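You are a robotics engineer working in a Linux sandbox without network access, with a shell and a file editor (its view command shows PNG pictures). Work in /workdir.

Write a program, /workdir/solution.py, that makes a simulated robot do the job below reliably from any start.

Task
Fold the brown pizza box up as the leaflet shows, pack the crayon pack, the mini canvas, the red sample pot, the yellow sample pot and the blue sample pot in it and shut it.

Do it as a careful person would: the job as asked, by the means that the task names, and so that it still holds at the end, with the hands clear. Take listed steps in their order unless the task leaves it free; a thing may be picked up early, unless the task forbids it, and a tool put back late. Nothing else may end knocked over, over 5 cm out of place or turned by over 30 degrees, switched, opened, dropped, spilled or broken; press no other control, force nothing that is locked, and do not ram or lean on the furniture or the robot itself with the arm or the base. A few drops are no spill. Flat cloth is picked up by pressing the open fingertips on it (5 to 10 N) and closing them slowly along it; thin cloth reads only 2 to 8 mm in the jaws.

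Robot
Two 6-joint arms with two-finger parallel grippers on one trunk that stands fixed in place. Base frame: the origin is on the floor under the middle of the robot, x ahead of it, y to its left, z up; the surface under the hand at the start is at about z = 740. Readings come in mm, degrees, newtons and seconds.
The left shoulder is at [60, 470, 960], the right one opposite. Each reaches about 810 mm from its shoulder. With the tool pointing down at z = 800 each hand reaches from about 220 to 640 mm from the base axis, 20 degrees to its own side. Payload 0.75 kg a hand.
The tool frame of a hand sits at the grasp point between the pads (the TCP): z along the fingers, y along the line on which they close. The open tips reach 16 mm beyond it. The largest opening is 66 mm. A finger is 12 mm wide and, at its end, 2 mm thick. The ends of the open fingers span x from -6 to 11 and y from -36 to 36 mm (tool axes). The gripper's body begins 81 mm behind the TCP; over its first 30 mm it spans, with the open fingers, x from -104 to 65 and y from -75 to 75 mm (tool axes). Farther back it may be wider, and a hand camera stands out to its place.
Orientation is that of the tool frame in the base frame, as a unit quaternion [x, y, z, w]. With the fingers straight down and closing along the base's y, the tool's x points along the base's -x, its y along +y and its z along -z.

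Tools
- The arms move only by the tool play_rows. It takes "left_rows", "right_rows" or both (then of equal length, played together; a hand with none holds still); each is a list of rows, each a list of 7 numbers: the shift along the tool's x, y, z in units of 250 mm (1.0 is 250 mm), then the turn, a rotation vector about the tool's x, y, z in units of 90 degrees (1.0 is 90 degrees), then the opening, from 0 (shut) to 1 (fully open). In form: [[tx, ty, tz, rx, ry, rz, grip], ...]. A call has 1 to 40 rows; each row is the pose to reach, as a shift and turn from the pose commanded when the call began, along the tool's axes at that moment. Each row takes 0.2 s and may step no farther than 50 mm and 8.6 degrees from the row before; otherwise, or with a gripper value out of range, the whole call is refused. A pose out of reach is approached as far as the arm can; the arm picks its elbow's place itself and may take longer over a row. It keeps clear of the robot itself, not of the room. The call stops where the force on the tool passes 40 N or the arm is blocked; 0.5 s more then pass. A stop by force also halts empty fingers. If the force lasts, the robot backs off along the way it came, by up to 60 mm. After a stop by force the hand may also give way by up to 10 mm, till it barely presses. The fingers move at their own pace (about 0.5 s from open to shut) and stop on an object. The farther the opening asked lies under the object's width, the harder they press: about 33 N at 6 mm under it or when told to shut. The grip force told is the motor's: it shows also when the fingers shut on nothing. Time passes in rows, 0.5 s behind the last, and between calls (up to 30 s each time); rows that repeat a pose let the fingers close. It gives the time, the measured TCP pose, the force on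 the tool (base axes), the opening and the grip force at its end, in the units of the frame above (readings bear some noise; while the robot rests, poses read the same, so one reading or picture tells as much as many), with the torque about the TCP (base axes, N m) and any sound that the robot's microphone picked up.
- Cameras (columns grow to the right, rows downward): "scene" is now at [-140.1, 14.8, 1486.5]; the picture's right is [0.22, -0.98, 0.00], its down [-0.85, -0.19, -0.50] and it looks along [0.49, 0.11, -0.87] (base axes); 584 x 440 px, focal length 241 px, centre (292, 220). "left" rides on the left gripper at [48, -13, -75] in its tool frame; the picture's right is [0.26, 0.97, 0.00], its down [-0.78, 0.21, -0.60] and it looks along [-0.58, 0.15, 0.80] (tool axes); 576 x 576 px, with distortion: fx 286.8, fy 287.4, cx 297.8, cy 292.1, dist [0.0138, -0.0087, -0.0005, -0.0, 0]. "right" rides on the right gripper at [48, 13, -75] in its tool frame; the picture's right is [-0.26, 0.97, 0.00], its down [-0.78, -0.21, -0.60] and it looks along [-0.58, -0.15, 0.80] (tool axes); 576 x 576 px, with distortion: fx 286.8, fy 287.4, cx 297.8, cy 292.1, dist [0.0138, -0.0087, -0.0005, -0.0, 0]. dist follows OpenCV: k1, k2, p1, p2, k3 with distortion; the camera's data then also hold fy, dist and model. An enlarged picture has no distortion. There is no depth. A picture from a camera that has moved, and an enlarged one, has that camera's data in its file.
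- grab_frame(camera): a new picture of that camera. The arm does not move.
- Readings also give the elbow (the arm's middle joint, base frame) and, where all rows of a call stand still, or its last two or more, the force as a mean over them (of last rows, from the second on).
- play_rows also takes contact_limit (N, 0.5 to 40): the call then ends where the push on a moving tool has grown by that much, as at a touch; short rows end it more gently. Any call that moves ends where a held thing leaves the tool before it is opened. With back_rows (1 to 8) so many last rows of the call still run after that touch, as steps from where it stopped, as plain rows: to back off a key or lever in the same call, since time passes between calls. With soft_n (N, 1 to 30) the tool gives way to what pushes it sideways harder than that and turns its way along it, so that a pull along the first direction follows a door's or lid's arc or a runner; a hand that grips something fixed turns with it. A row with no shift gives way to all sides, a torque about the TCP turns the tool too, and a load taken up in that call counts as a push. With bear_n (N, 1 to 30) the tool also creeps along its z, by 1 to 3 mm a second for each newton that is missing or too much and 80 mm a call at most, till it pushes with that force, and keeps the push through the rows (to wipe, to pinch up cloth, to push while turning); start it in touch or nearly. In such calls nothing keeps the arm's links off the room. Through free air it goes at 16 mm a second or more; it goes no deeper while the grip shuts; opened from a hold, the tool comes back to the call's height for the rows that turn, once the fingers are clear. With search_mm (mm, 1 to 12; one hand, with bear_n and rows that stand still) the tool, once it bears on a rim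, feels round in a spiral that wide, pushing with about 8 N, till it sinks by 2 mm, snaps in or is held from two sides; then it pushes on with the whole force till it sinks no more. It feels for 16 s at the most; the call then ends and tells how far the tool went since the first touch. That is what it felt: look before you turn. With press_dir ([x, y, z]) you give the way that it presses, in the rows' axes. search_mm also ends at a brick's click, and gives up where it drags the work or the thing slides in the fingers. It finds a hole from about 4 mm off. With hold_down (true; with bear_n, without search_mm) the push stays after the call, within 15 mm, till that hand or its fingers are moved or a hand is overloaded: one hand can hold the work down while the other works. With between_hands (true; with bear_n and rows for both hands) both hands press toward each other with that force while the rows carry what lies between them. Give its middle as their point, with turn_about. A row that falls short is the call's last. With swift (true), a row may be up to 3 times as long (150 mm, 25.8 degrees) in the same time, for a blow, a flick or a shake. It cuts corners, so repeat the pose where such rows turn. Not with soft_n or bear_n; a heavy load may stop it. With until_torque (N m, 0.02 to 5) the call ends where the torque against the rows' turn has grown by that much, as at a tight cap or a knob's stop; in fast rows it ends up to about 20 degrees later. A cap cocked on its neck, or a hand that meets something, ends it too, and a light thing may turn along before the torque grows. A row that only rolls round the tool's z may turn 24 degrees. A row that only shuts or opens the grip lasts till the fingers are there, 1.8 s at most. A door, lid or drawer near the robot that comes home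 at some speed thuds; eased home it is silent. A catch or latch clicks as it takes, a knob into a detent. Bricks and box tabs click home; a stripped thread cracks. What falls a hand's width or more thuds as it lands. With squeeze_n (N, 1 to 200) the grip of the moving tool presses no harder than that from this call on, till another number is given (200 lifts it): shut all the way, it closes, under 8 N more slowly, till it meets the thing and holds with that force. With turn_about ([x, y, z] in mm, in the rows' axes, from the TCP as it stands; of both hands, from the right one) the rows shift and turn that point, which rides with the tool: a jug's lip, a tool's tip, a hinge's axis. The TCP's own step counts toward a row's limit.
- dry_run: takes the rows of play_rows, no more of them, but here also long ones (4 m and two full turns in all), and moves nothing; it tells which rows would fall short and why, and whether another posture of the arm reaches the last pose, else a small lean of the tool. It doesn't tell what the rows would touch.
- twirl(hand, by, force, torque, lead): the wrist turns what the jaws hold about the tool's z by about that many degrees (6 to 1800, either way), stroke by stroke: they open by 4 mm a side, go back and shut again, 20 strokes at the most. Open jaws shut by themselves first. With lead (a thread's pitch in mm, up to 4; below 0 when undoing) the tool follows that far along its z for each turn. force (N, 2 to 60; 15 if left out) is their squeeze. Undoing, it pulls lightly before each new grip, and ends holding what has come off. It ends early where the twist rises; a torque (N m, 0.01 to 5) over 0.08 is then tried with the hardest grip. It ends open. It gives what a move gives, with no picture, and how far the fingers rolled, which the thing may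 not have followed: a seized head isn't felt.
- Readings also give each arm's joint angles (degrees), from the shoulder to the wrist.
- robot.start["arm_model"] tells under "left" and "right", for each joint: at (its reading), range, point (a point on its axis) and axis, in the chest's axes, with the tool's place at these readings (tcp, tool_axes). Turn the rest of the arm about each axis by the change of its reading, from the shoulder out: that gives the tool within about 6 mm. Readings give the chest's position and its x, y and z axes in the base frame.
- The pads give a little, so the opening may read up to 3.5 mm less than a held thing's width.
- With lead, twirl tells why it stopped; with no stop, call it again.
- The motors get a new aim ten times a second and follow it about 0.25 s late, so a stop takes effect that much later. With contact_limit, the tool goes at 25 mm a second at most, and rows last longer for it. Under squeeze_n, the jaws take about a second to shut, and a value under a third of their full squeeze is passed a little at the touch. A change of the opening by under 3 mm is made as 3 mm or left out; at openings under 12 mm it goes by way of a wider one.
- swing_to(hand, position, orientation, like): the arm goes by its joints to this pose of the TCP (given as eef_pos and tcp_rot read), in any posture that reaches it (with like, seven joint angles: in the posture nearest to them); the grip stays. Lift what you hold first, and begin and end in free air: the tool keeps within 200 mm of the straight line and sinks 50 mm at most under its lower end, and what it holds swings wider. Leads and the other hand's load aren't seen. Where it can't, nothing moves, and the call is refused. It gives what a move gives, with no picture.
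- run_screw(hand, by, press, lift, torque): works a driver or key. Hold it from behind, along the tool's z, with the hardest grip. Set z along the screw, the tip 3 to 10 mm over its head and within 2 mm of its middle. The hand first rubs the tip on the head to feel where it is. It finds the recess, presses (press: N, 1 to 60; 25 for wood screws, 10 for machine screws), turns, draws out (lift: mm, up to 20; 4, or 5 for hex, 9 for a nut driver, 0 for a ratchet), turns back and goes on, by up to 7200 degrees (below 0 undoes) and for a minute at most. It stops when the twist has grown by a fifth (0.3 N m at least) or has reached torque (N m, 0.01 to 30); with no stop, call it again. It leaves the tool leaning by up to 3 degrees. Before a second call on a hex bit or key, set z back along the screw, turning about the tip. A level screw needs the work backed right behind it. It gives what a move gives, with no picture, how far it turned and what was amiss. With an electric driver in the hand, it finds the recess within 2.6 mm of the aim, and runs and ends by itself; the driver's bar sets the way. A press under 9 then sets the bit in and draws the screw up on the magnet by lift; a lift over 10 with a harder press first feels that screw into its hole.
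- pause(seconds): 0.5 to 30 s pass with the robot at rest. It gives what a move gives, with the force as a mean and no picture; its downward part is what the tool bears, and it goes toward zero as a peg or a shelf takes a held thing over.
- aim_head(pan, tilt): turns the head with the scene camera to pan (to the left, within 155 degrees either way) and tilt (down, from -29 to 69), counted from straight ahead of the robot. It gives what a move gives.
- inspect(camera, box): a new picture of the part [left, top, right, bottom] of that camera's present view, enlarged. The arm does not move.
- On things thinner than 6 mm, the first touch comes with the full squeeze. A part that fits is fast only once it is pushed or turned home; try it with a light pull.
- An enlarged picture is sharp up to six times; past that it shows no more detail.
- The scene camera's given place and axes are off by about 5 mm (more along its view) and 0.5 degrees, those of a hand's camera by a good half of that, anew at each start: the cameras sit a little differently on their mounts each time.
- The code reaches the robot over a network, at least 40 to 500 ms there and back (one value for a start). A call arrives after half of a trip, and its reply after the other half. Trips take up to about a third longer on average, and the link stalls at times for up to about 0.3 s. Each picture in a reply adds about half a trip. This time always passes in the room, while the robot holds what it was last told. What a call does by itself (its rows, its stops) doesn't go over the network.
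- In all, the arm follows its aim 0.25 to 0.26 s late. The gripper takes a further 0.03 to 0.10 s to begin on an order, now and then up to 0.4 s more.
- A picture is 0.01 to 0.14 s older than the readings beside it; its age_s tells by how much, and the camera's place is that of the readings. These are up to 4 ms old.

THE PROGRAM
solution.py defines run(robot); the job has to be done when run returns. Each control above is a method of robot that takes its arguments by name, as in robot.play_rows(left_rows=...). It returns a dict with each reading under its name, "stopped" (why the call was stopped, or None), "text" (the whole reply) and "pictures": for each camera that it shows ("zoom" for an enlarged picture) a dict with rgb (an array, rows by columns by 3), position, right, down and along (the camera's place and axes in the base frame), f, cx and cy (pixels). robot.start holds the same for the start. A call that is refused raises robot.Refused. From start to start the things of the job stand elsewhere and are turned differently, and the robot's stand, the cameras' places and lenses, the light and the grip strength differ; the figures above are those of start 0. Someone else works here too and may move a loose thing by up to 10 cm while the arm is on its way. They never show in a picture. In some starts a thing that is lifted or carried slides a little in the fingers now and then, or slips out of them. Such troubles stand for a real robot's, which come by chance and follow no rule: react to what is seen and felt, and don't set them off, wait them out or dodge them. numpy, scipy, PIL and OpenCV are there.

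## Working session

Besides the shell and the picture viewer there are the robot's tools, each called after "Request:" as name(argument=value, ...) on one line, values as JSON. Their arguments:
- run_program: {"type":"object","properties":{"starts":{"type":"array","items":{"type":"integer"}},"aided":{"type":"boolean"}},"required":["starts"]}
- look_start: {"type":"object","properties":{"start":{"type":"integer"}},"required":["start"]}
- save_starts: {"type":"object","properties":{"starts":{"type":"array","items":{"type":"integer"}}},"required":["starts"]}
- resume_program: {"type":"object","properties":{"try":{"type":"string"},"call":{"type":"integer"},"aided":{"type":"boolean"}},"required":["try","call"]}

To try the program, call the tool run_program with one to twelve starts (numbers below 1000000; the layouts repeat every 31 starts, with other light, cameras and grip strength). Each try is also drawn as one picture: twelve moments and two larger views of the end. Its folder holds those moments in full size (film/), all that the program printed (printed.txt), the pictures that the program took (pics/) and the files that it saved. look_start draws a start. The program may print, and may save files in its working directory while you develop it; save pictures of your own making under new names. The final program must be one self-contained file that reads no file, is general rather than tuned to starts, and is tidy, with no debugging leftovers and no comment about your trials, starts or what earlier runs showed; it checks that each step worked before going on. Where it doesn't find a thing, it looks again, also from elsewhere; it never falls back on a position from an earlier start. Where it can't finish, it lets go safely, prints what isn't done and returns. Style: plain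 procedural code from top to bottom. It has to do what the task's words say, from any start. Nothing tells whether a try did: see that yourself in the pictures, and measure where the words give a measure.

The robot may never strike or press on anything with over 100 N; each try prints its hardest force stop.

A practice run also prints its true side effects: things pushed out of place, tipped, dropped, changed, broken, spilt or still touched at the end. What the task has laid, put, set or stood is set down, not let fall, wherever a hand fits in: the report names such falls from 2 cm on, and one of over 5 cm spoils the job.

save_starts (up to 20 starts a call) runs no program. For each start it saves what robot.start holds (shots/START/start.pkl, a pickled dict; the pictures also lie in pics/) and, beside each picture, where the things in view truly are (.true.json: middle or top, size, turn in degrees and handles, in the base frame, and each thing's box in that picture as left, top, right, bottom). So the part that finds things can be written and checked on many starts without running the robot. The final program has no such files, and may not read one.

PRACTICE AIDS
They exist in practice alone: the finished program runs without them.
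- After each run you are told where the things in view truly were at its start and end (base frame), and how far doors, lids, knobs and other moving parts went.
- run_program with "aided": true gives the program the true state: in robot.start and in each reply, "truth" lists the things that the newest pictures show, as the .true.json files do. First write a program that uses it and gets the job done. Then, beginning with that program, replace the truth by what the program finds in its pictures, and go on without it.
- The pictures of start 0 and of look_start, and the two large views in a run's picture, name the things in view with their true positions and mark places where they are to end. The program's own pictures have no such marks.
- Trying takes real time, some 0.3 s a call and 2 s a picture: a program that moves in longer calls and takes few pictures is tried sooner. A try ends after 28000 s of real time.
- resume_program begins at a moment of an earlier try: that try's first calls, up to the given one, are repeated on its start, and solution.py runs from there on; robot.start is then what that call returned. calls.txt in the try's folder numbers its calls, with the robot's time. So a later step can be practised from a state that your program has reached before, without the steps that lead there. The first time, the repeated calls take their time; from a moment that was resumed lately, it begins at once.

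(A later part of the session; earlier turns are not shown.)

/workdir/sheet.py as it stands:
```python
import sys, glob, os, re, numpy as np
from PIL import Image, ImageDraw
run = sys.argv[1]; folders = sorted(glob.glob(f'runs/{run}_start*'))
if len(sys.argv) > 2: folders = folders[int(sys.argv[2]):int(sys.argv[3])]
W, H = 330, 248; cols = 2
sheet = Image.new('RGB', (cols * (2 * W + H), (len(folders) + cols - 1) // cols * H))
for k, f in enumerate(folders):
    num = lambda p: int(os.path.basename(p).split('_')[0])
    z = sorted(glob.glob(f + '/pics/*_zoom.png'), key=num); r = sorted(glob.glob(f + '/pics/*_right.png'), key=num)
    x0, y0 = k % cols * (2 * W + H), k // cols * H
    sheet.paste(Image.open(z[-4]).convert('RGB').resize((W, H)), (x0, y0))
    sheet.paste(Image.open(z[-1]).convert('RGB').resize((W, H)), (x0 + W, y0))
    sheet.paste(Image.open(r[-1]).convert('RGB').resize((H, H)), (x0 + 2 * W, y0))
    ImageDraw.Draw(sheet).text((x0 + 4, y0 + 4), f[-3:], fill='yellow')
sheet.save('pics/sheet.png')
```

View /workdir/pics/sheet.png

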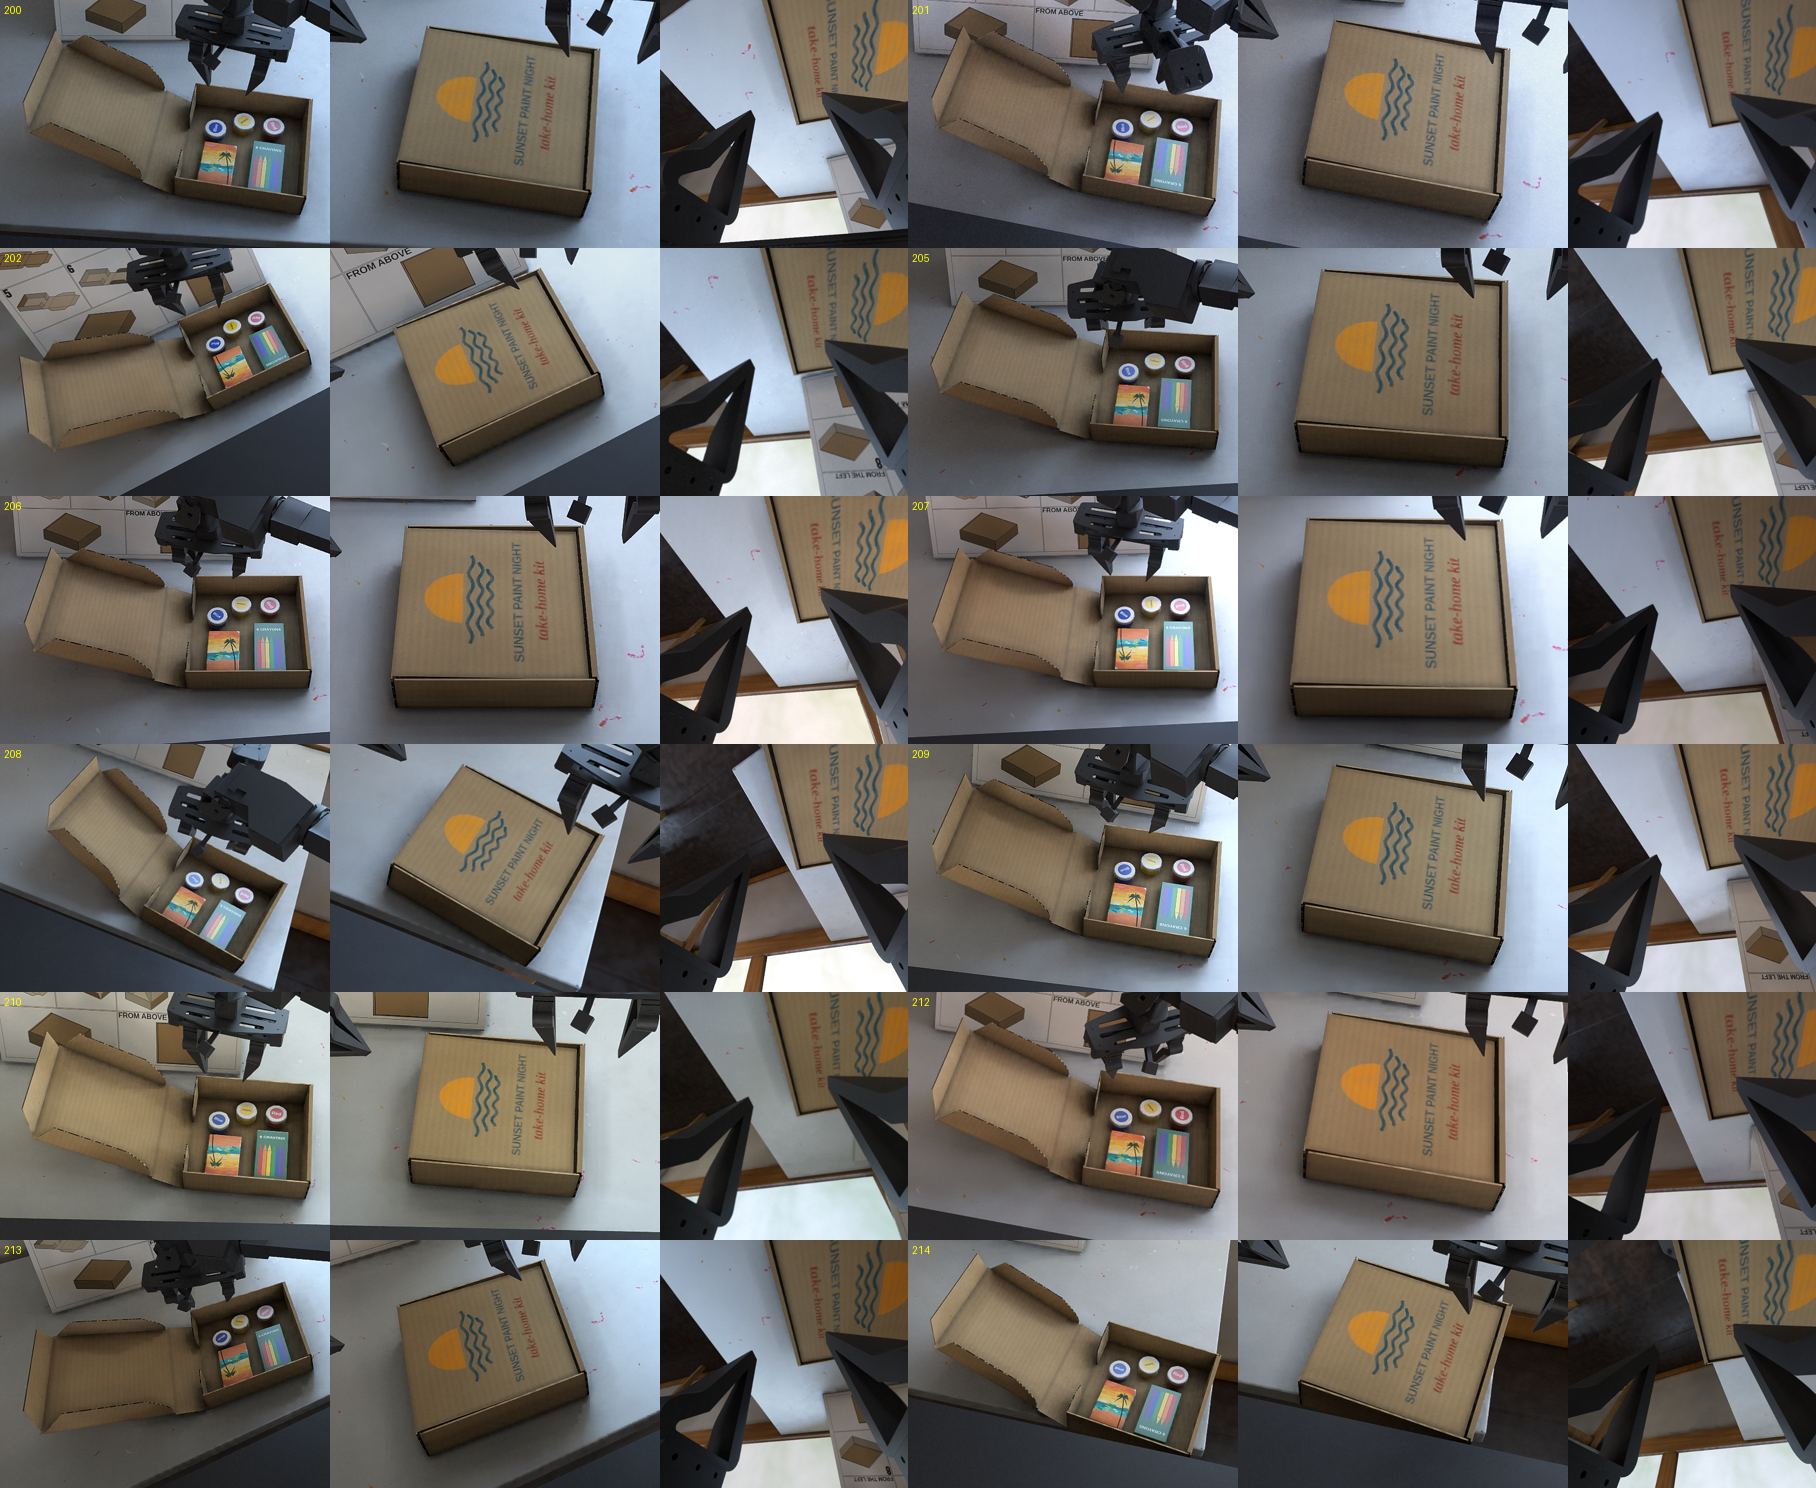

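Request:
run_program(starts=[215,216,217,218,219,220,221,222,223,224,225,226])

```text
start 215: the program ran to its end; ended at 1603 s after 646 calls; force stops 0; side effects: none; picture: runs/101_start215/film.png
truly, at the start (base frame, mm): brown pizza box middle [360.0, 97.0, 741.0], turned 10.0 degrees; crayon pack middle [325.0, -194.0, 748.0], turned -25.0 degrees; brown pizza box inside top [360.0, 98.0, 742.0], turned 10.0 degrees; mini canvas middle [221.0, -218.0, 748.0], turned 12.0 degrees; red sample pot middle [438.0, -147.0, 749.0], turned -39.0 degrees; yellow sample pot middle [532.0, -188.0, 749.0], turned -93.0 degrees; blue sample pot middle [503.0, -130.0, 749.0], turned -21.0 degrees; brown pizza box front wall middle [382.0, -22.0, 741.0], turned to -0.0 degrees (shut 90.0, open 0.0); brown pizza box wall top middle [387.0, -50.0, 741.0], turned to -0.0 degrees (shut 90.0, open 0.0); brown pizza box left side middle [245.0, 76.0, 741.0], turned to 0.0 degrees (shut 90.0, open 0.0); brown pizza box left front ear middle [267.0, -44.0, 741.0], turned to -0.0 degrees (shut 90.0, open 0.0); brown pizza box inner wall middle [392.0, -77.0, 741.0], turned to -0.0 degrees (shut 90.0, open 0.0); brown pizza box right side middle [475.0, 118.0, 741.0], turned to 0.0 degrees (shut 90.0, open 0.0); brown pizza box right front ear middle [497.0, -2.0, 741.0], turned to -0.0 degrees (shut 90.0, open 0.0); brown pizza box back wall middle [338.0, 216.0, 741.0], turned to -0.0 degrees (shut 90.0, open 0.0); brown pizza box left back ear middle [224.0, 194.0, 741.0], turned to 0.0 degrees (shut 90.0, open 0.0)
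truly, at the end (base frame, mm): brown pizza box middle [367.0, -46.0, 741.0], turned -4.0 degrees; brown pizza box wall top middle [360.0, -138.0, 793.0], turned to 89.4 degrees (shut 90.0, open 0.0); brown pizza box left front ear middle [299.0, -133.0, 767.0], turned to 89.6 degrees (shut 90.0, open 0.0); brown pizza box front wall middle [360.0, -140.0, 767.0], turned to 89.5 degrees (shut 90.0, open 0.0); brown pizza box inner wall middle [361.0, -135.0, 767.0], turned to 89.8 degrees (shut 90.0, open 0.0); brown pizza box lid flap middle [361.0, -132.0, 765.0], turned to 86.6 degrees (shut 90.0, open 0.0)
truly, parts that move: brown pizza box front wall turns from 90 (shut) to 0 (open) degrees: -0 at the start, -0 to 90.7 on the way, 89.5 at the end; brown pizza box wall top turns from 90 (shut) to 0 (open) degrees: -0 at the start, -0 to 102.3 on the way, 89.4 at the end; brown pizza box left side turns from 90 (shut) to 0 (open) degrees: 0 at the start, 0 to 151.8 on the way, 89.7 at the end; brown pizza box left front ear turns from 90 (shut) to 0 (open) degrees: -0 at the start, -35.1 to 154.4 on the way, 89.6 at the end; brown pizza box inner wall turns from 90 (shut) to 0 (open) degrees: -0 at the start, -0 to 106.2 on the way, 89.8 at the end; brown pizza box right side turns from 90 (shut) to 0 (open) degrees: 0 at the start, 0 to 148.6 on the way, 89.4 at the end; brown pizza box right front ear turns from 90 (shut) to 0 (open) degrees: -0 at the start, -25.8 to 156.7 on the way, 89.6 at the end; brown pizza box back wall turns from 90 (shut) to 0 (open) degrees: -0 at the start, -0.2 to 90.5 on the way, 88.5 at the end
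The box is folded, packed and shut.

start 216: the program ran to its end; ended at 1493 s after 598 calls; force stops 0; side effects: none; picture: runs/101_start216/film.png
truly, at the start (base frame, mm): brown pizza box middle [385.0, 145.0, 741.0], turned 29.0 degrees; crayon pack middle [385.0, -145.0, 748.0], turned 25.0 degrees; brown pizza box inside top [384.0, 146.0, 742.0], turned 29.0 degrees; mini canvas middle [258.0, -162.0, 748.0], turned -46.0 degrees; red sample pot middle [496.0, -133.0, 749.0], turned 71.0 degrees; yellow sample pot middle [570.0, -135.0, 749.0], turned 129.0 degrees; blue sample pot middle [687.0, -158.0, 749.0], turned -102.0 degrees; brown pizza box left side middle [282.0, 87.0, 741.0], turned to 0.0 degrees (shut 90.0, open 0.0); brown pizza box back wall middle [326.0, 250.0, 741.0], turned to -0.0 degrees (shut 90.0, open 0.0); brown pizza box left back ear middle [224.0, 192.0, 741.0], turned to 0.0 degrees (shut 90.0, open 0.0); brown pizza box front wall middle [444.0, 39.0, 741.0], turned to -0.0 degrees (shut 90.0, open 0.0); brown pizza box left front ear middle [342.0, -19.0, 741.0], turned to -0.0 degrees (shut 90.0, open 0.0); brown pizza box wall top middle [457.0, 14.0, 741.0], turned to -0.0 degrees (shut 90.0, open 0.0); brown pizza box right side middle [487.0, 202.0, 741.0], turned to 0.0 degrees (shut 90.0, open 0.0); brown pizza box inner wall middle [471.0, -10.0, 741.0], turned to -0.0 degrees (shut 90.0, open 0.0); brown pizza box right back ear middle [428.0, 306.0, 741.0], turned to 0.0 degrees (shut 90.0, open 0.0)
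truly, at the end (base frame, mm): brown pizza box middle [388.0, -57.0, 741.0], turned -5.0 degrees; crayon pack middle [361.0, -84.0, 750.0], turned 85.0 degrees; brown pizza box inside top [388.0, -56.0, 742.0], turned -5.0 degrees; yellow sample pot middle [443.0, -52.0, 751.0], turned 69.0 degrees; blue sample pot middle [421.0, -9.0, 751.0], turned -117.0 degrees; brown pizza box wall top middle [380.0, -150.0, 793.0], turned to 89.8 degrees (shut 90.0, open 0.0); brown pizza box front wall middle [380.0, -152.0, 767.0], turned to 89.5 degrees (shut 90.0, open 0.0); brown pizza box inner wall middle [381.0, -147.0, 767.0], turned to 89.4 degrees (shut 90.0, open 0.0); brown pizza box lid flap middle [381.0, -143.0, 765.0], turned to 85.8 degrees (shut 90.0, open 0.0)
truly, parts that move: brown pizza box left side turns from 90 (shut) to 0 (open) degrees: 0 at the start, 0 to 150 on the way, 89.7 at the end; brown pizza box back wall turns from 90 (shut) to 0 (open) degrees: -0 at the start, -0.2 to 90.5 on the way, 87.8 at the end; brown pizza box left back ear turns from 90 (shut) to 0 (open) degrees: 0 at the start, -27.7 to 154 on the way, 89.5 at the end; brown pizza box front wall turns from 90 (shut) to 0 (open) degrees: -0 at the start, -0 to 90.7 on the way, 89.5 at the end; brown pizza box left front ear turns from 90 (shut) to 0 (open) degrees: -0 at the start, -27.7 to 154.7 on the way, 89.6 at the end; brown pizza box wall top turns from 90 (shut) to 0 (open) degrees: -0 at the start, -0 to 102.4 on the way, 89.8 at the end; brown pizza box right side turns from 90 (shut) to 0 (open) degrees: 0 at the start, 0 to 150.9 on the way, 89.6 at the end; brown pizza box inner wall turns from 90 (shut) to 0 (open) degrees: -0 at the start, -0 to 107 on the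 way, 89.4 at the end
The box is folded, packed and shut.

start 217: the program ran to its end; ended at 2074 s after 851 calls; force stops 5, the hardest at 55 N; side effects: none; picture: runs/101_start217/film.png
truly, at the start (base frame, mm): brown pizza box middle [403.0, 205.0, 741.0], turned -4.0 degrees; crayon pack middle [420.0, -183.0, 748.0], turned -54.0 degrees; brown pizza box inside top [403.0, 206.0, 742.0], turned -4.0 degrees; mini canvas middle [263.0, -33.0, 748.0], turned -91.0 degrees; red sample pot middle [569.0, -54.0, 749.0], turned 1.0 degrees; yellow sample pot middle [350.0, -59.0, 749.0], turned -64.0 degrees; blue sample pot middle [321.0, -125.0, 749.0], turned -11.0 degrees; brown pizza box left front ear middle [278.0, 92.0, 741.0], turned to -0.0 degrees (shut 90.0, open 0.0); brown pizza box front wall middle [395.0, 85.0, 741.0], turned to -0.0 degrees (shut 90.0, open 0.0); brown pizza box wall top middle [393.0, 56.0, 741.0], turned to -0.0 degrees (shut 90.0, open 0.0); brown pizza box inner wall middle [391.0, 28.0, 741.0], turned to -0.0 degrees (shut 90.0, open 0.0); brown pizza box left side middle [286.0, 213.0, 741.0], turned to 0.0 degrees (shut 90.0, open 0.0); brown pizza box right front ear middle [511.0, 76.0, 741.0], turned to -0.0 degrees (shut 90.0, open 0.0); brown pizza box right side middle [520.0, 197.0, 741.0], turned to 0.0 degrees (shut 90.0, open 0.0); brown pizza box left back ear middle [295.0, 333.0, 741.0], turned to 0.0 degrees (shut 90.0, open 0.0); brown pizza box back wall middle [411.0, 325.0, 741.0], turned to -0.0 degrees (shut 90.0, open 0.0)
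truly, at the end (base frame, mm): brown pizza box wall top middle [342.0, -142.0, 793.0], turned to 91.9 degrees (shut 90.0, open 0.0); brown pizza box front wall middle [342.0, -145.0, 767.0], turned to 89.5 degrees (shut 90.0, open 0.0); brown pizza box inner wall middle [343.0, -139.0, 767.0], turned to 87.4 degrees (shut 90.0, open 0.0); brown pizza box lid flap middle [343.0, -136.0, 765.0], turned to 86.3 degrees (shut 90.0, open 0.0)
truly, parts that move: brown pizza box left front ear turns from 90 (shut) to 0 (open) degrees: -0 at the start, -41.5 to 165.2 on the way, 89.6 at the end; brown pizza box front wall turns from 90 (shut) to 0 (open) degrees: -0 at the start, -0.1 to 90.6 on the way, 89.5 at the end; brown pizza box wall top turns from 90 (shut) to 0 (open) degrees: -0 at the start, -0.1 to 118.1 on the way, 91.9 at the end; brown pizza box inner wall turns from 90 (shut) to 0 (open) degrees: -0 at the start, -19 to 107.1 on the way, 87.4 at the end; brown pizza box left side turns from 90 (shut) to 0 (open) degrees: 0 at the start, 0 to 153.2 on the way, 90 at the end; brown pizza box right front ear turns from 90 (shut) to 0 (open) degrees: -0 at the start, -30.5 to 165.4 on the way, 89.6 at the end; brown pizza box right side turns from 90 (shut) to 0 (open) degrees: 0 at the start, 0 to 151 on the way, 89.5 at the end; brown pizza box left back ear turns from 90 (shut) to 0 (open) degrees: 0 at the start, -41.4 to 157.6 on the way, 89.8 at the end
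The box is folded, packed and shut.

start 218: the program ran to its end; ended at 1168 s after 492 calls; force stops 0; side effects: none; picture: runs/101_start218/film.png
truly, at the start (base frame, mm): brown pizza box middle [380.0, 59.0, 741.0], turned -8.0 degrees; crayon pack middle [418.0, -220.0, 748.0], turned -6.0 degrees; brown pizza box inside top [380.0, 60.0, 742.0], turned -8.0 degrees; mini canvas middle [317.0, -277.0, 748.0], turned -21.0 degrees; red sample pot middle [566.0, -125.0, 749.0], turned -114.0 degrees; yellow sample pot middle [537.0, -236.0, 749.0], turned -144.0 degrees; blue sample pot middle [608.0, -263.0, 749.0], turned -45.0 degrees; brown pizza box front wall middle [362.0, -61.0, 741.0], turned to -0.0 degrees (shut 90.0, open 0.0); brown pizza box left side middle [264.0, 76.0, 741.0], turned to -0.0 degrees (shut 90.0, open 0.0); brown pizza box wall top middle [358.0, -89.0, 741.0], turned to -0.0 degrees (shut 90.0, open 0.0); brown pizza box left front ear middle [246.0, -44.0, 741.0], turned to -0.0 degrees (shut 90.0, open 0.0); brown pizza box inner wall middle [354.0, -116.0, 741.0], turned to -0.0 degrees (shut 90.0, open 0.0); brown pizza box right side middle [495.0, 42.0, 741.0], turned to 0.0 degrees (shut 90.0, open 0.0); brown pizza box right front ear middle [477.0, -78.0, 741.0], turned to -0.0 degrees (shut 90.0, open 0.0); brown pizza box back wall middle [397.0, 178.0, 741.0], turned to -0.0 degrees (shut 90.0, open 0.0); brown pizza box left back ear middle [282.0, 195.0, 741.0], turned to 0.0 degrees (shut 90.0, open 0.0)
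truly, at the end (base frame, mm): brown pizza box middle [386.0, -55.0, 741.0], turned -6.0 degrees; brown pizza box wall top middle [377.0, -147.0, 793.0], turned to 90.0 degrees (shut 90.0, open 0.0); brown pizza box left front ear middle [315.0, -141.0, 767.0], turned to 89.6 degrees (shut 90.0, open 0.0); brown pizza box front wall middle [376.0, -149.0, 767.0], turned to 89.5 degrees (shut 90.0, open 0.0); brown pizza box inner wall middle [377.0, -144.0, 767.0], turned to 89.2 degrees (shut 90.0, open 0.0); brown pizza box lid flap middle [377.0, -141.0, 765.0], turned to 85.9 degrees (shut 90.0, open 0.0)
truly, parts that move: brown pizza box front wall turns from 90 (shut) to 0 (open) degrees: -0 at the start, -0 to 90.6 on the way, 89.5 at the end; brown pizza box left side turns from 90 (shut) to 0 (open) degrees: -0 at the start, -0 to 150.6 on the way, 89.6 at the end; brown pizza box wall top turns from 90 (shut) to 0 (open) degrees: -0 at the start, -0 to 98.9 on the way, 90 at the end; brown pizza box left front ear turns from 90 (shut) to 0 (open) degrees: -0 at the start, -29.8 to 155.8 on the way, 89.6 at the end; brown pizza box inner wall turns from 90 (shut) to 0 (open) degrees: -0 at the start, -0 to 107.2 on the way, 89.2 at the end; brown pizza box right side turns from 90 (shut) to 0 (open) degrees: 0 at the start, 0 to 151 on the way, 89.4 at the end; brown pizza box right front ear turns from 90 (shut) to 0 (open) degrees: -0 at the start, -30.6 to 154.8 on the way, 89.6 at the end; brown pizza box back wall turns from 90 (shut) to 0 (open) degrees: -0 at the start, -0.2 to 90.5 on the way, 87.9 at the end
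The box is folded, packed and shut.

start 219: the program ran to its end; ended at 1306 s after 607 calls; force stops 2, the hardest at 40 N; side effects: none; picture: runs/101_start219/film.png
truly, at the start (base frame, mm): brown pizza box middle [379.0, 77.0, 741.0], turned -13.0 degrees; crayon pack middle [407.0, -164.0, 750.0], turned -117.0 degrees; brown pizza box inside top [379.0, 79.0, 742.0], turned -13.0 degrees; mini canvas middle [263.0, -169.0, 748.0], turned 108.0 degrees; red sample pot middle [589.0, -59.0, 749.0], turned 80.0 degrees; yellow sample pot middle [535.0, -143.0, 749.0], turned 5.0 degrees; blue sample pot middle [664.0, -118.0, 749.0], turned 99.0 degrees; brown pizza box left side middle [264.0, 103.0, 741.0], turned to -0.0 degrees (shut 90.0, open 0.0); brown pizza box back wall middle [405.0, 195.0, 741.0], turned to -0.0 degrees (shut 90.0, open 0.0); brown pizza box left back ear middle [291.0, 220.0, 741.0], turned to 0.0 degrees (shut 90.0, open 0.0); brown pizza box front wall middle [352.0, -40.0, 741.0], turned to -0.0 degrees (shut 90.0, open 0.0); brown pizza box right side middle [493.0, 52.0, 741.0], turned to 0.0 degrees (shut 90.0, open 0.0); brown pizza box left front ear middle [238.0, -16.0, 741.0], turned to -0.0 degrees (shut 90.0, open 0.0); brown pizza box wall top middle [346.0, -68.0, 741.0], turned to -0.0 degrees (shut 90.0, open 0.0); brown pizza box inner wall middle [340.0, -95.0, 741.0], turned to -0.0 degrees (shut 90.0, open 0.0); brown pizza box right back ear middle [519.0, 169.0, 741.0], turned to 0.0 degrees (shut 90.0, open 0.0)
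truly, at the end (base frame, mm): brown pizza box middle [362.0, -45.0, 741.0], turned -10.0 degrees; brown pizza box wall top middle [346.0, -136.0, 793.0], turned to 89.8 degrees (shut 90.0, open 0.0); brown pizza box front wall middle [346.0, -138.0, 767.0], turned to 89.5 degrees (shut 90.0, open 0.0); brown pizza box inner wall middle [347.0, -133.0, 767.0], turned to 89.5 degrees (shut 90.0, open 0.0); brown pizza box left front ear middle [285.0, -125.0, 767.0], turned to 89.6 degrees (shut 90.0, open 0.0); brown pizza box lid flap middle [347.0, -130.0, 765.0], turned to 87.5 degrees (shut 90.0, open 0.0)
truly, parts that move: brown pizza box left side turns from 90 (shut) to 0 (open) degrees: -0 at the start, -0 to 151.6 on the way, 89.6 at the end; brown pizza box back wall turns from 90 (shut) to 0 (open) degrees: -0 at the start, -0.2 to 90.5 on the way, 89.3 at the end; brown pizza box left back ear turns from 90 (shut) to 0 (open) degrees: 0 at the start, -34.6 to 151.1 on the way, 89.6 at the end; brown pizza box front wall turns from 90 (shut) to 0 (open) degrees: -0 at the start, -0 to 91.4 on the way, 89.5 at the end; brown pizza box right side turns from 90 (shut) to 0 (open) degrees: 0 at the start, 0 to 150.8 on the way, 89.2 at the end; brown pizza box left front ear turns from 90 (shut) to 0 (open) degrees: -0 at the start, -34.7 to 154.4 on the way, 89.6 at the end; brown pizza box wall top turns from 90 (shut) to 0 (open) degrees: -0 at the start, -0 to 102.2 on the way, 89.8 at the end; brown pizza box inner wall turns from 90 (shut) to 0 (open) degrees: -0 at the start, -0 to 105.6 on the way, 89.5 at the end
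The box is folded, packed and shut.

start 220: the program ran to its end; ended at 1367 s after 544 calls; force stops 0; side effects: none; picture: runs/101_start220/film.png
truly, at the start (base frame, mm): brown pizza box middle [381.0, 171.0, 741.0], turned 9.0 degrees; crayon pack middle [404.0, -132.0, 748.0], turned -93.0 degrees; brown pizza box inside top [381.0, 172.0, 742.0], turned 9.0 degrees; mini canvas middle [262.0, -110.0, 748.0], turned 91.0 degrees; red sample pot middle [404.0, -192.0, 749.0], turned -1.0 degrees; yellow sample pot middle [517.0, -152.0, 749.0], turned -113.0 degrees; blue sample pot middle [529.0, -8.0, 749.0], turned -5.0 degrees; brown pizza box inner wall middle [410.0, -4.0, 741.0], turned to -0.0 degrees (shut 90.0, open 0.0); brown pizza box wall top middle [405.0, 24.0, 741.0], turned to -0.0 degrees (shut 90.0, open 0.0); brown pizza box left side middle [266.0, 152.0, 741.0], turned to 0.0 degrees (shut 90.0, open 0.0); brown pizza box front wall middle [401.0, 52.0, 741.0], turned to -0.0 degrees (shut 90.0, open 0.0); brown pizza box left front ear middle [286.0, 32.0, 741.0], turned to -0.0 degrees (shut 90.0, open 0.0); brown pizza box back wall middle [361.0, 290.0, 741.0], turned to -0.0 degrees (shut 90.0, open 0.0); brown pizza box left back ear middle [246.0, 270.0, 741.0], turned to 0.0 degrees (shut 90.0, open 0.0); brown pizza box right side middle [497.0, 190.0, 741.0], turned to 0.0 degrees (shut 90.0, open 0.0); brown pizza box right front ear middle [516.0, 70.0, 741.0], turned to -0.0 degrees (shut 90.0, open 0.0)
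truly, at the end (base frame, mm): brown pizza box wall top middle [363.0, -136.0, 793.0], turned to 90.3 degrees (shut 90.0, open 0.0); brown pizza box front wall middle [363.0, -139.0, 767.0], turned to 89.5 degrees (shut 90.0, open 0.0); brown pizza box inner wall middle [364.0, -134.0, 767.0], turned to 88.9 degrees (shut 90.0, open 0.0); brown pizza box lid flap middle [364.0, -130.0, 765.0], turned to 85.8 degrees (shut 90.0, open 0.0)
truly, parts that move: brown pizza box inner wall turns from 90 (shut) to 0 (open) degrees: -0 at the start, -0 to 106.7 on the way, 88.9 at the end; brown pizza box wall top turns from 90 (shut) to 0 (open) degrees: -0 at the start, -0 to 102.1 on the way, 90.3 at the end; brown pizza box left side turns from 90 (shut) to 0 (open) degrees: 0 at the start, 0 to 151 on the way, 89.7 at the end; brown pizza box front wall turns from 90 (shut) to 0 (open) degrees: -0 at the start, -0 to 90.8 on the way, 89.5 at the end; brown pizza box left front ear turns from 90 (shut) to 0 (open) degrees: -0 at the start, -31.1 to 156.5 on the way, 89.6 at the end; brown pizza box back wall turns from 90 (shut) to 0 (open) degrees: -0 at the start, -0.2 to 90.5 on the way, 87.8 at the end; brown pizza box left back ear turns from 90 (shut) to 0 (open) degrees: 0 at the start, -31 to 156.5 on the way, 89.9 at the end; brown pizza box right side turns from 90 (shut) to 0 (open) degrees: 0 at the start, 0 to 150.6 on the way, 89.5 at the end
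The box is folded, packed and shut.

start 221: the program ran to its end; ended at 1396 s after 501 calls; force stops 0; side effects: none; picture: runs/101_start221/film.png
truly, at the start (base frame, mm): brown pizza box middle [376.0, 114.0, 741.0], turned -10.0 degrees; crayon pack middle [544.0, -188.0, 748.0], turned -71.0 degrees; brown pizza box inside top [376.0, 115.0, 742.0], turned -10.0 degrees; mini canvas middle [254.0, -206.0, 748.0], turned 119.0 degrees; red sample pot middle [398.0, -209.0, 749.0], turned 78.0 degrees; yellow sample pot middle [680.0, -183.0, 749.0], turned 135.0 degrees; blue sample pot middle [554.0, -91.0, 749.0], turned -137.0 degrees; brown pizza box front wall middle [356.0, -5.0, 741.0], turned to -0.0 degrees (shut 90.0, open 0.0); brown pizza box wall top middle [351.0, -33.0, 741.0], turned to -0.0 degrees (shut 90.0, open 0.0); brown pizza box left side middle [260.0, 133.0, 741.0], turned to 0.0 degrees (shut 90.0, open 0.0); brown pizza box left front ear middle [241.0, 13.0, 741.0], turned to -0.0 degrees (shut 90.0, open 0.0); brown pizza box inner wall middle [346.0, -61.0, 741.0], turned to -0.0 degrees (shut 90.0, open 0.0); brown pizza box right side middle [491.0, 95.0, 741.0], turned to 0.0 degrees (shut 90.0, open 0.0); brown pizza box right front ear middle [471.0, -25.0, 741.0], turned to -0.0 degrees (shut 90.0, open 0.0); brown pizza box back wall middle [396.0, 233.0, 741.0], turned to -0.0 degrees (shut 90.0, open 0.0); brown pizza box left back ear middle [280.0, 251.0, 741.0], turned to 0.0 degrees (shut 90.0, open 0.0)
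truly, at the end (base frame, mm): brown pizza box middle [370.0, -46.0, 741.0], turned -4.0 degrees; brown pizza box wall top middle [363.0, -139.0, 793.0], turned to 91.2 degrees (shut 90.0, open 0.0); brown pizza box left front ear middle [301.0, -134.0, 767.0], turned to 89.6 degrees (shut 90.0, open 0.0); brown pizza box front wall middle [362.0, -141.0, 767.0], turned to 89.5 degrees (shut 90.0, open 0.0); brown pizza box inner wall middle [363.0, -136.0, 767.0], turned to 88.0 degrees (shut 90.0, open 0.0); brown pizza box lid flap middle [363.0, -132.0, 765.0], turned to 85.7 degrees (shut 90.0, open 0.0)
truly, parts that move: brown pizza box front wall turns from 90 (shut) to 0 (open) degrees: -0 at the start, -0 to 90.6 on the way, 89.5 at the end; brown pizza box wall top turns from 90 (shut) to 0 (open) degrees: -0 at the start, -0 to 102.5 on the way, 91.2 at the end; brown pizza box left side turns from 90 (shut) to 0 (open) degrees: 0 at the start, 0 to 150 on the way, 89.7 at the end; brown pizza box left front ear turns from 90 (shut) to 0 (open) degrees: -0 at the start, -27.7 to 153.8 on the way, 89.6 at the end; brown pizza box inner wall turns from 90 (shut) to 0 (open) degrees: -0 at the start, -0 to 106.1 on the way, 88 at the end; brown pizza box right side turns from 90 (shut) to 0 (open) degrees: 0 at the start, 0 to 150.3 on the way, 89.5 at the end; brown pizza box right front ear turns from 90 (shut) to 0 (open) degrees: -0 at the start, -27.7 to 156.1 on the way, 89.6 at the end; brown pizza box back wall turns from 90 (shut) to 0 (open) degrees: -0 at the start, -0.2 to 90.5 on the way, 87.8 at the end
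The box is folded, packed and shut.

start 222: the program ran to its end; ended at 1331 s after 585 calls; force stops 0; side effects: none; picture: runs/101_start222/film.png
truly, at the start (base frame, mm): brown pizza box middle [304.0, 65.0, 741.0], turned 5.0 degrees; crayon pack middle [632.0, -126.0, 748.0], turned -135.0 degrees; brown pizza box inside top [304.0, 66.0, 742.0], turned 5.0 degrees; mini canvas middle [334.0, -164.0, 749.0], turned 35.0 degrees; red sample pot middle [471.0, -211.0, 749.0], turned -159.0 degrees; yellow sample pot middle [509.0, -145.0, 749.0], turned 15.0 degrees; blue sample pot middle [569.0, -237.0, 749.0], turned -107.0 degrees; brown pizza box right side middle [420.0, 76.0, 741.0], turned to 0.0 degrees (shut 90.0, open 0.0); brown pizza box front wall middle [315.0, -55.0, 741.0], turned to -0.0 degrees (shut 90.0, open 0.0); brown pizza box right front ear middle [431.0, -45.0, 741.0], turned to -0.0 degrees (shut 90.0, open 0.0); brown pizza box wall top middle [318.0, -83.0, 741.0], turned to -0.0 degrees (shut 90.0, open 0.0); brown pizza box back wall middle [292.0, 185.0, 741.0], turned to -0.0 degrees (shut 90.0, open 0.0); brown pizza box right back ear middle [408.0, 196.0, 741.0], turned to 0.0 degrees (shut 90.0, open 0.0); brown pizza box inner wall middle [321.0, -111.0, 741.0], turned to -0.0 degrees (shut 90.0, open 0.0); brown pizza box left side middle [187.0, 54.0, 741.0], turned to 0.0 degrees (shut 90.0, open 0.0); box leaflet middle [620.0, 171.0, 873.0], turned -94.0 degrees
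truly, at the end (base frame, mm): brown pizza box middle [369.0, -54.0, 741.0], turned -4.0 degrees; brown pizza box wall top middle [362.0, -146.0, 793.0], turned to 90.9 degrees (shut 90.0, open 0.0); brown pizza box left front ear middle [301.0, -142.0, 767.0], turned to 89.6 degrees (shut 90.0, open 0.0); brown pizza box front wall middle [362.0, -149.0, 767.0], turned to 89.5 degrees (shut 90.0, open 0.0); brown pizza box inner wall middle [363.0, -143.0, 767.0], turned to 88.3 degrees (shut 90.0, open 0.0); brown pizza box lid flap middle [363.0, -140.0, 765.0], turned to 87.0 degrees (shut 90.0, open 0.0)
truly, parts that move: brown pizza box right side turns from 90 (shut) to 0 (open) degrees: 0 at the start, -0.1 to 148.6 on the way, 89.3 at the end; brown pizza box front wall turns from 90 (shut) to 0 (open) degrees: -0 at the start, -0 to 90.8 on the way, 89.5 at the end; brown pizza box right front ear turns from 90 (shut) to 0 (open) degrees: -0 at the start, -25.8 to 155.3 on the way, 89.6 at the end; brown pizza box wall top turns from 90 (shut) to 0 (open) degrees: -0 at the start, -0 to 102.4 on the way, 90.9 at the end; brown pizza box back wall turns from 90 (shut) to 0 (open) degrees: -0 at the start, -0.2 to 90.5 on the way, 88.8 at the end; brown pizza box right back ear turns from 90 (shut) to 0 (open) degrees: 0 at the start, -25.7 to 154.3 on the way, 89.5 at the end; brown pizza box inner wall turns from 90 (shut) to 0 (open) degrees: -0 at the start, -0 to 106.8 on the way, 88.3 at the end; brown pizza box left side turns from 90 (shut) to 0 (open) degrees: 0 at the start, 0 to 150.9 on the way, 89.6 at the end
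The box is folded, packed and shut.

start 223: the program ran to its end; ended at 1245 s after 567 calls; force stops 0; side effects: none; picture: runs/101_start223/film.png
truly, at the start (base frame, mm): brown pizza box middle [326.0, 185.0, 741.0], turned 16.0 degrees; crayon pack middle [372.0, -111.0, 748.0], turned -163.0 degrees; brown pizza box inside top [326.0, 186.0, 742.0], turned 16.0 degrees; mini canvas middle [264.0, -134.0, 748.0], turned -96.0 degrees; red sample pot middle [470.0, -132.0, 749.0], turned 112.0 degrees; yellow sample pot middle [479.0, -55.0, 749.0], turned 118.0 degrees; blue sample pot middle [604.0, -63.0, 749.0], turned 13.0 degrees; brown pizza box front wall middle [361.0, 69.0, 741.0], turned to -0.0 degrees (shut 90.0, open 0.0); brown pizza box wall top middle [369.0, 42.0, 741.0], turned to -0.0 degrees (shut 90.0, open 0.0); brown pizza box inner wall middle [376.0, 15.0, 741.0], turned to -0.0 degrees (shut 90.0, open 0.0); brown pizza box left front ear middle [249.0, 35.0, 741.0], turned to -0.0 degrees (shut 90.0, open 0.0); brown pizza box left side middle [214.0, 152.0, 741.0], turned to 0.0 degrees (shut 90.0, open 0.0); brown pizza box right front ear middle [473.0, 102.0, 741.0], turned to -0.0 degrees (shut 90.0, open 0.0); brown pizza box right side middle [439.0, 218.0, 741.0], turned to 0.0 degrees (shut 90.0, open 0.0); brown pizza box back wall middle [292.0, 301.0, 741.0], turned to -0.0 degrees (shut 90.0, open 0.0); brown pizza box left back ear middle [180.0, 267.0, 741.0], turned to 0.0 degrees (shut 90.0, open 0.0)
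truly, at the end (base frame, mm): brown pizza box wall top middle [336.0, -128.0, 793.0], turned to 91.2 degrees (shut 90.0, open 0.0); brown pizza box front wall middle [336.0, -130.0, 767.0], turned to 89.5 degrees (shut 90.0, open 0.0); brown pizza box inner wall middle [336.0, -125.0, 767.0], turned to 88.1 degrees (shut 90.0, open 0.0); brown pizza box left front ear middle [274.0, -120.0, 767.0], turned to 89.6 degrees (shut 90.0, open 0.0); brown pizza box lid flap middle [337.0, -122.0, 765.0], turned to 86.6 degrees (shut 90.0, open 0.0)
truly, parts that move: brown pizza box front wall turns from 90 (shut) to 0 (open) degrees: -0 at the start, -0 to 90.8 on the way, 89.5 at the end; brown pizza box wall top turns from 90 (shut) to 0 (open) degrees: -0 at the start, -0 to 102.4 on the way, 91.2 at the end; brown pizza box inner wall turns from 90 (shut) to 0 (open) degrees: -0 at the start, -0 to 94.1 on the way, 88.1 at the end; brown pizza box left front ear turns from 90 (shut) to 0 (open) degrees: -0 at the start, -27.7 to 155 on the way, 89.6 at the end; brown pizza box left side turns from 90 (shut) to 0 (open) degrees: 0 at the start, 0 to 150.1 on the way, 89.3 at the end; brown pizza box right front ear turns from 90 (shut) to 0 (open) degrees: -0 at the start, -30.1 to 154.9 on the way, 89.6 at the end; brown pizza box right side turns from 90 (shut) to 0 (open) degrees: 0 at the start, 0 to 150.9 on the way, 89.4 at the end; brown pizza box back wall turns from 90 (shut) to 0 (open) degrees: -0 at the start, -0.2 to 90.5 on the way, 88.5 at the end
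The box is folded, packed and shut.

start 224: the program ran to its end; ended at 1380 s after 564 calls; force stops 0; side effects: none; picture: runs/101_start224/film.png
truly, at the start (base frame, mm): brown pizza box middle [375.0, 156.0, 741.0], turned -6.0 degrees; crayon pack middle [362.0, -166.0, 748.0], turned -77.0 degrees; brown pizza box inside top [375.0, 157.0, 742.0], turned -6.0 degrees; mini canvas middle [265.0, -83.0, 748.0], turned -94.0 degrees; red sample pot middle [491.0, -172.0, 749.0], turned -158.0 degrees; yellow sample pot middle [544.0, -90.0, 749.0], turned 87.0 degrees; blue sample pot middle [632.0, -77.0, 749.0], turned 112.0 degrees; brown pizza box left side middle [259.0, 167.0, 741.0], turned to 0.0 degrees (shut 90.0, open 0.0); brown pizza box inner wall middle [358.0, -21.0, 741.0], turned to -0.0 degrees (shut 90.0, open 0.0); brown pizza box front wall middle [363.0, 36.0, 741.0], turned to -0.0 degrees (shut 90.0, open 0.0); brown pizza box left front ear middle [247.0, 46.0, 741.0], turned to -0.0 degrees (shut 90.0, open 0.0); brown pizza box wall top middle [360.0, 7.0, 741.0], turned to -0.0 degrees (shut 90.0, open 0.0); brown pizza box back wall middle [387.0, 276.0, 741.0], turned to -0.0 degrees (shut 90.0, open 0.0); brown pizza box left back ear middle [271.0, 287.0, 741.0], turned to 0.0 degrees (shut 90.0, open 0.0); brown pizza box right side middle [492.0, 144.0, 741.0], turned to 0.0 degrees (shut 90.0, open 0.0); brown pizza box right front ear middle [479.0, 23.0, 741.0], turned to -0.0 degrees (shut 90.0, open 0.0)
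truly, at the end (base frame, mm): brown pizza box wall top middle [373.0, -136.0, 793.0], turned to 91.2 degrees (shut 90.0, open 0.0); brown pizza box left front ear middle [311.0, -132.0, 767.0], turned to 89.6 degrees (shut 90.0, open 0.0); brown pizza box front wall middle [373.0, -139.0, 767.0], turned to 89.5 degrees (shut 90.0, open 0.0); brown pizza box inner wall middle [373.0, -133.0, 767.0], turned to 88.0 degrees (shut 90.0, open 0.0); brown pizza box lid flap middle [374.0, -130.0, 765.0], turned to 86.1 degrees (shut 90.0, open 0.0)
truly, parts that move: brown pizza box left side turns from 90 (shut) to 0 (open) degrees: 0 at the start, 0 to 150.1 on the way, 89.6 at the end; brown pizza box inner wall turns from 90 (shut) to 0 (open) degrees: -0 at the start, -0 to 107.5 on the way, 88 at the end; brown pizza box front wall turns from 90 (shut) to 0 (open) degrees: -0 at the start, -0 to 90.6 on the way, 89.5 at the end; brown pizza box left front ear turns from 90 (shut) to 0 (open) degrees: -0 at the start, -27.7 to 155.3 on the way, 89.6 at the end; brown pizza box wall top turns from 90 (shut) to 0 (open) degrees: -0 at the start, -0 to 102.4 on the way, 91.2 at the end; brown pizza box back wall turns from 90 (shut) to 0 (open) degrees: -0 at the start, -0.2 to 90.5 on the way, 88 at the end; brown pizza box left back ear turns from 90 (shut) to 0 (open) degrees: 0 at the start, -27.7 to 155.1 on the way, 90 at the end; brown pizza box right side turns from 90 (shut) to 0 (open) degrees: 0 at the start, 0 to 150.1 on the way, 89.4 at the end
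The box is folded, packed and shut.

start 225: the program ran to its end; ended at 1204 s after 551 calls; force stops 0; side effects: none; picture: runs/101_start225/film.png
truly, at the start (base frame, mm): brown pizza box middle [457.0, 23.0, 741.0], turned 2.0 degrees; crayon pack middle [439.0, -214.0, 748.0], turned -81.0 degrees; brown pizza box inside top [457.0, 24.0, 742.0], turned 2.0 degrees; mini canvas middle [305.0, -258.0, 748.0], turned -26.0 degrees; red sample pot middle [602.0, -188.0, 749.0], turned -29.0 degrees; yellow sample pot middle [395.0, -309.0, 749.0], turned 169.0 degrees; blue sample pot middle [328.0, -157.0, 749.0], turned 162.0 degrees; brown pizza box left side middle [340.0, 19.0, 741.0], turned to 0.0 degrees (shut 90.0, open 0.0); brown pizza box left back ear middle [337.0, 139.0, 741.0], turned to 0.0 degrees (shut 90.0, open 0.0); brown pizza box back wall middle [453.0, 143.0, 741.0], turned to -0.0 degrees (shut 90.0, open 0.0); brown pizza box left front ear middle [343.0, -102.0, 741.0], turned to -0.0 degrees (shut 90.0, open 0.0); brown pizza box left lid wing middle [342.0, 261.0, 741.0], turned to 0.0 degrees (shut 90.0, open 0.0); brown pizza box front wall middle [460.0, -98.0, 741.0], turned to -0.0 degrees (shut 90.0, open 0.0); brown pizza box lid middle [450.0, 260.0, 741.0], turned to 0.0 degrees (shut 90.0, open 0.0); brown pizza box wall top middle [461.0, -126.0, 741.0], turned to -0.0 degrees (shut 90.0, open 0.0); brown pizza box right side middle [574.0, 26.0, 741.0], turned to 0.0 degrees (shut 90.0, open 0.0)
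truly, at the end (base frame, mm): brown pizza box middle [391.0, -57.0, 741.0], turned -5.0 degrees; brown pizza box wall top middle [384.0, -149.0, 793.0], turned to 89.9 degrees (shut 90.0, open 0.0); brown pizza box left front ear middle [322.0, -144.0, 767.0], turned to 89.6 degrees (shut 90.0, open 0.0); brown pizza box front wall middle [384.0, -151.0, 767.0], turned to 89.5 degrees (shut 90.0, open 0.0); brown pizza box inner wall middle [384.0, -146.0, 767.0], turned to 89.3 degrees (shut 90.0, open 0.0); brown pizza box lid flap middle [384.0, -143.0, 765.0], turned to 87.4 degrees (shut 90.0, open 0.0)
truly, parts that move: brown pizza box left side turns from 90 (shut) to 0 (open) degrees: 0 at the start, 0 to 151.1 on the way, 89.7 at the end; brown pizza box left back ear turns from 90 (shut) to 0 (open) degrees: 0 at the start, -32 to 153.9 on the way, 89.6 at the end; brown pizza box back wall turns from 90 (shut) to 0 (open) degrees: -0 at the start, -0.2 to 90.5 on the way, 89.2 at the end; brown pizza box left front ear turns from 90 (shut) to 0 (open) degrees: -0 at the start, -32.1 to 155.5 on the way, 89.6 at the end; brown pizza box left lid wing turns from 90 (shut) to 0 (open) degrees: 0 at the start, 0 to 166.9 on the way, 89.9 at the end; brown pizza box front wall turns from 90 (shut) to 0 (open) degrees: -0 at the start, -0 to 91.6 on the way, 89.5 at the end; brown pizza box lid turns from 90 (shut) to 0 (open) degrees: 0 at the start, -2 to 92.7 on the way, 92.7 at the end; brown pizza box wall top turns from 90 (shut) to 0 (open) degrees: -0 at the start, -0 to 102.1 on the way, 89.9 at the end
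The box is folded, packed and shut.

start 226: the program ran to its end; ended at 1296 s after 571 calls; force stops 0; side effects: none; picture: runs/101_start226/film.png
truly, at the start (base frame, mm): brown pizza box middle [481.0, 172.0, 741.0], turned 4.0 degrees; crayon pack middle [304.0, -52.0, 748.0], turned 90.0 degrees; brown pizza box inside top [481.0, 173.0, 742.0], turned 4.0 degrees; mini canvas middle [454.0, -162.0, 748.0], turned 81.0 degrees; red sample pot middle [601.0, -128.0, 749.0], turned -94.0 degrees; yellow sample pot middle [326.0, -130.0, 749.0], turned -138.0 degrees; blue sample pot middle [541.0, -113.0, 749.0], turned -134.0 degrees; brown pizza box left side middle [365.0, 164.0, 741.0], turned to 0.0 degrees (shut 90.0, open 0.0); brown pizza box left front ear middle [373.0, 42.0, 741.0], turned to -0.0 degrees (shut 90.0, open 0.0); brown pizza box front wall middle [490.0, 51.0, 741.0], turned to -0.0 degrees (shut 90.0, open 0.0); brown pizza box left back ear middle [357.0, 283.0, 741.0], turned to 0.0 degrees (shut 90.0, open 0.0); brown pizza box wall top middle [492.0, 23.0, 741.0], turned to -0.0 degrees (shut 90.0, open 0.0); brown pizza box inner wall middle [494.0, -5.0, 741.0], turned to -0.0 degrees (shut 90.0, open 0.0); brown pizza box back wall middle [473.0, 292.0, 741.0], turned to -0.0 degrees (shut 90.0, open 0.0); brown pizza box right side middle [598.0, 180.0, 741.0], turned to 0.0 degrees (shut 90.0, open 0.0); brown pizza box right front ear middle [606.0, 59.0, 741.0], turned to -0.0 degrees (shut 90.0, open 0.0)
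truly, at the end (base frame, mm): brown pizza box wall top middle [378.0, -150.0, 793.0], turned to 91.3 degrees (shut 90.0, open 0.0); brown pizza box front wall middle [378.0, -152.0, 767.0], turned to 89.5 degrees (shut 90.0, open 0.0); brown pizza box inner wall middle [379.0, -147.0, 767.0], turned to 87.9 degrees (shut 90.0, open 0.0); brown pizza box lid flap middle [379.0, -144.0, 765.0], turned to 86.7 degrees (shut 90.0, open 0.0)
truly, parts that move: brown pizza box left side turns from 90 (shut) to 0 (open) degrees: 0 at the start, 0 to 151.7 on the way, 89.6 at the end; brown pizza box left front ear turns from 90 (shut) to 0 (open) degrees: -0 at the start, -34.7 to 155.1 on the way, 89.6 at the end; brown pizza box front wall turns from 90 (shut) to 0 (open) degrees: -0 at the start, -0 to 90.5 on the way, 89.5 at the end; brown pizza box left back ear turns from 90 (shut) to 0 (open) degrees: 0 at the start, -34.6 to 154.1 on the way, 90.8 at the end; brown pizza box wall top turns from 90 (shut) to 0 (open) degrees: -0 at the start, -0.1 to 102.3 on the way, 91.3 at the end; brown pizza box inner wall turns from 90 (shut) to 0 (open) degrees: -0 at the start, -0 to 105.1 on the way, 87.9 at the end; brown pizza box back wall turns from 90 (shut) to 0 (open) degrees: -0 at the start, -0.2 to 90.5 on the way, 88.6 at the end; brown pizza box right side turns from 90 (shut) to 0 (open) degrees: 0 at the start, 0 to 150.9 on the way, 89.4 at the end
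The box is folded, packed and shut.
```

```bash
cd /workdir; python3 sheet.py 101
```

```text
(no output)
```

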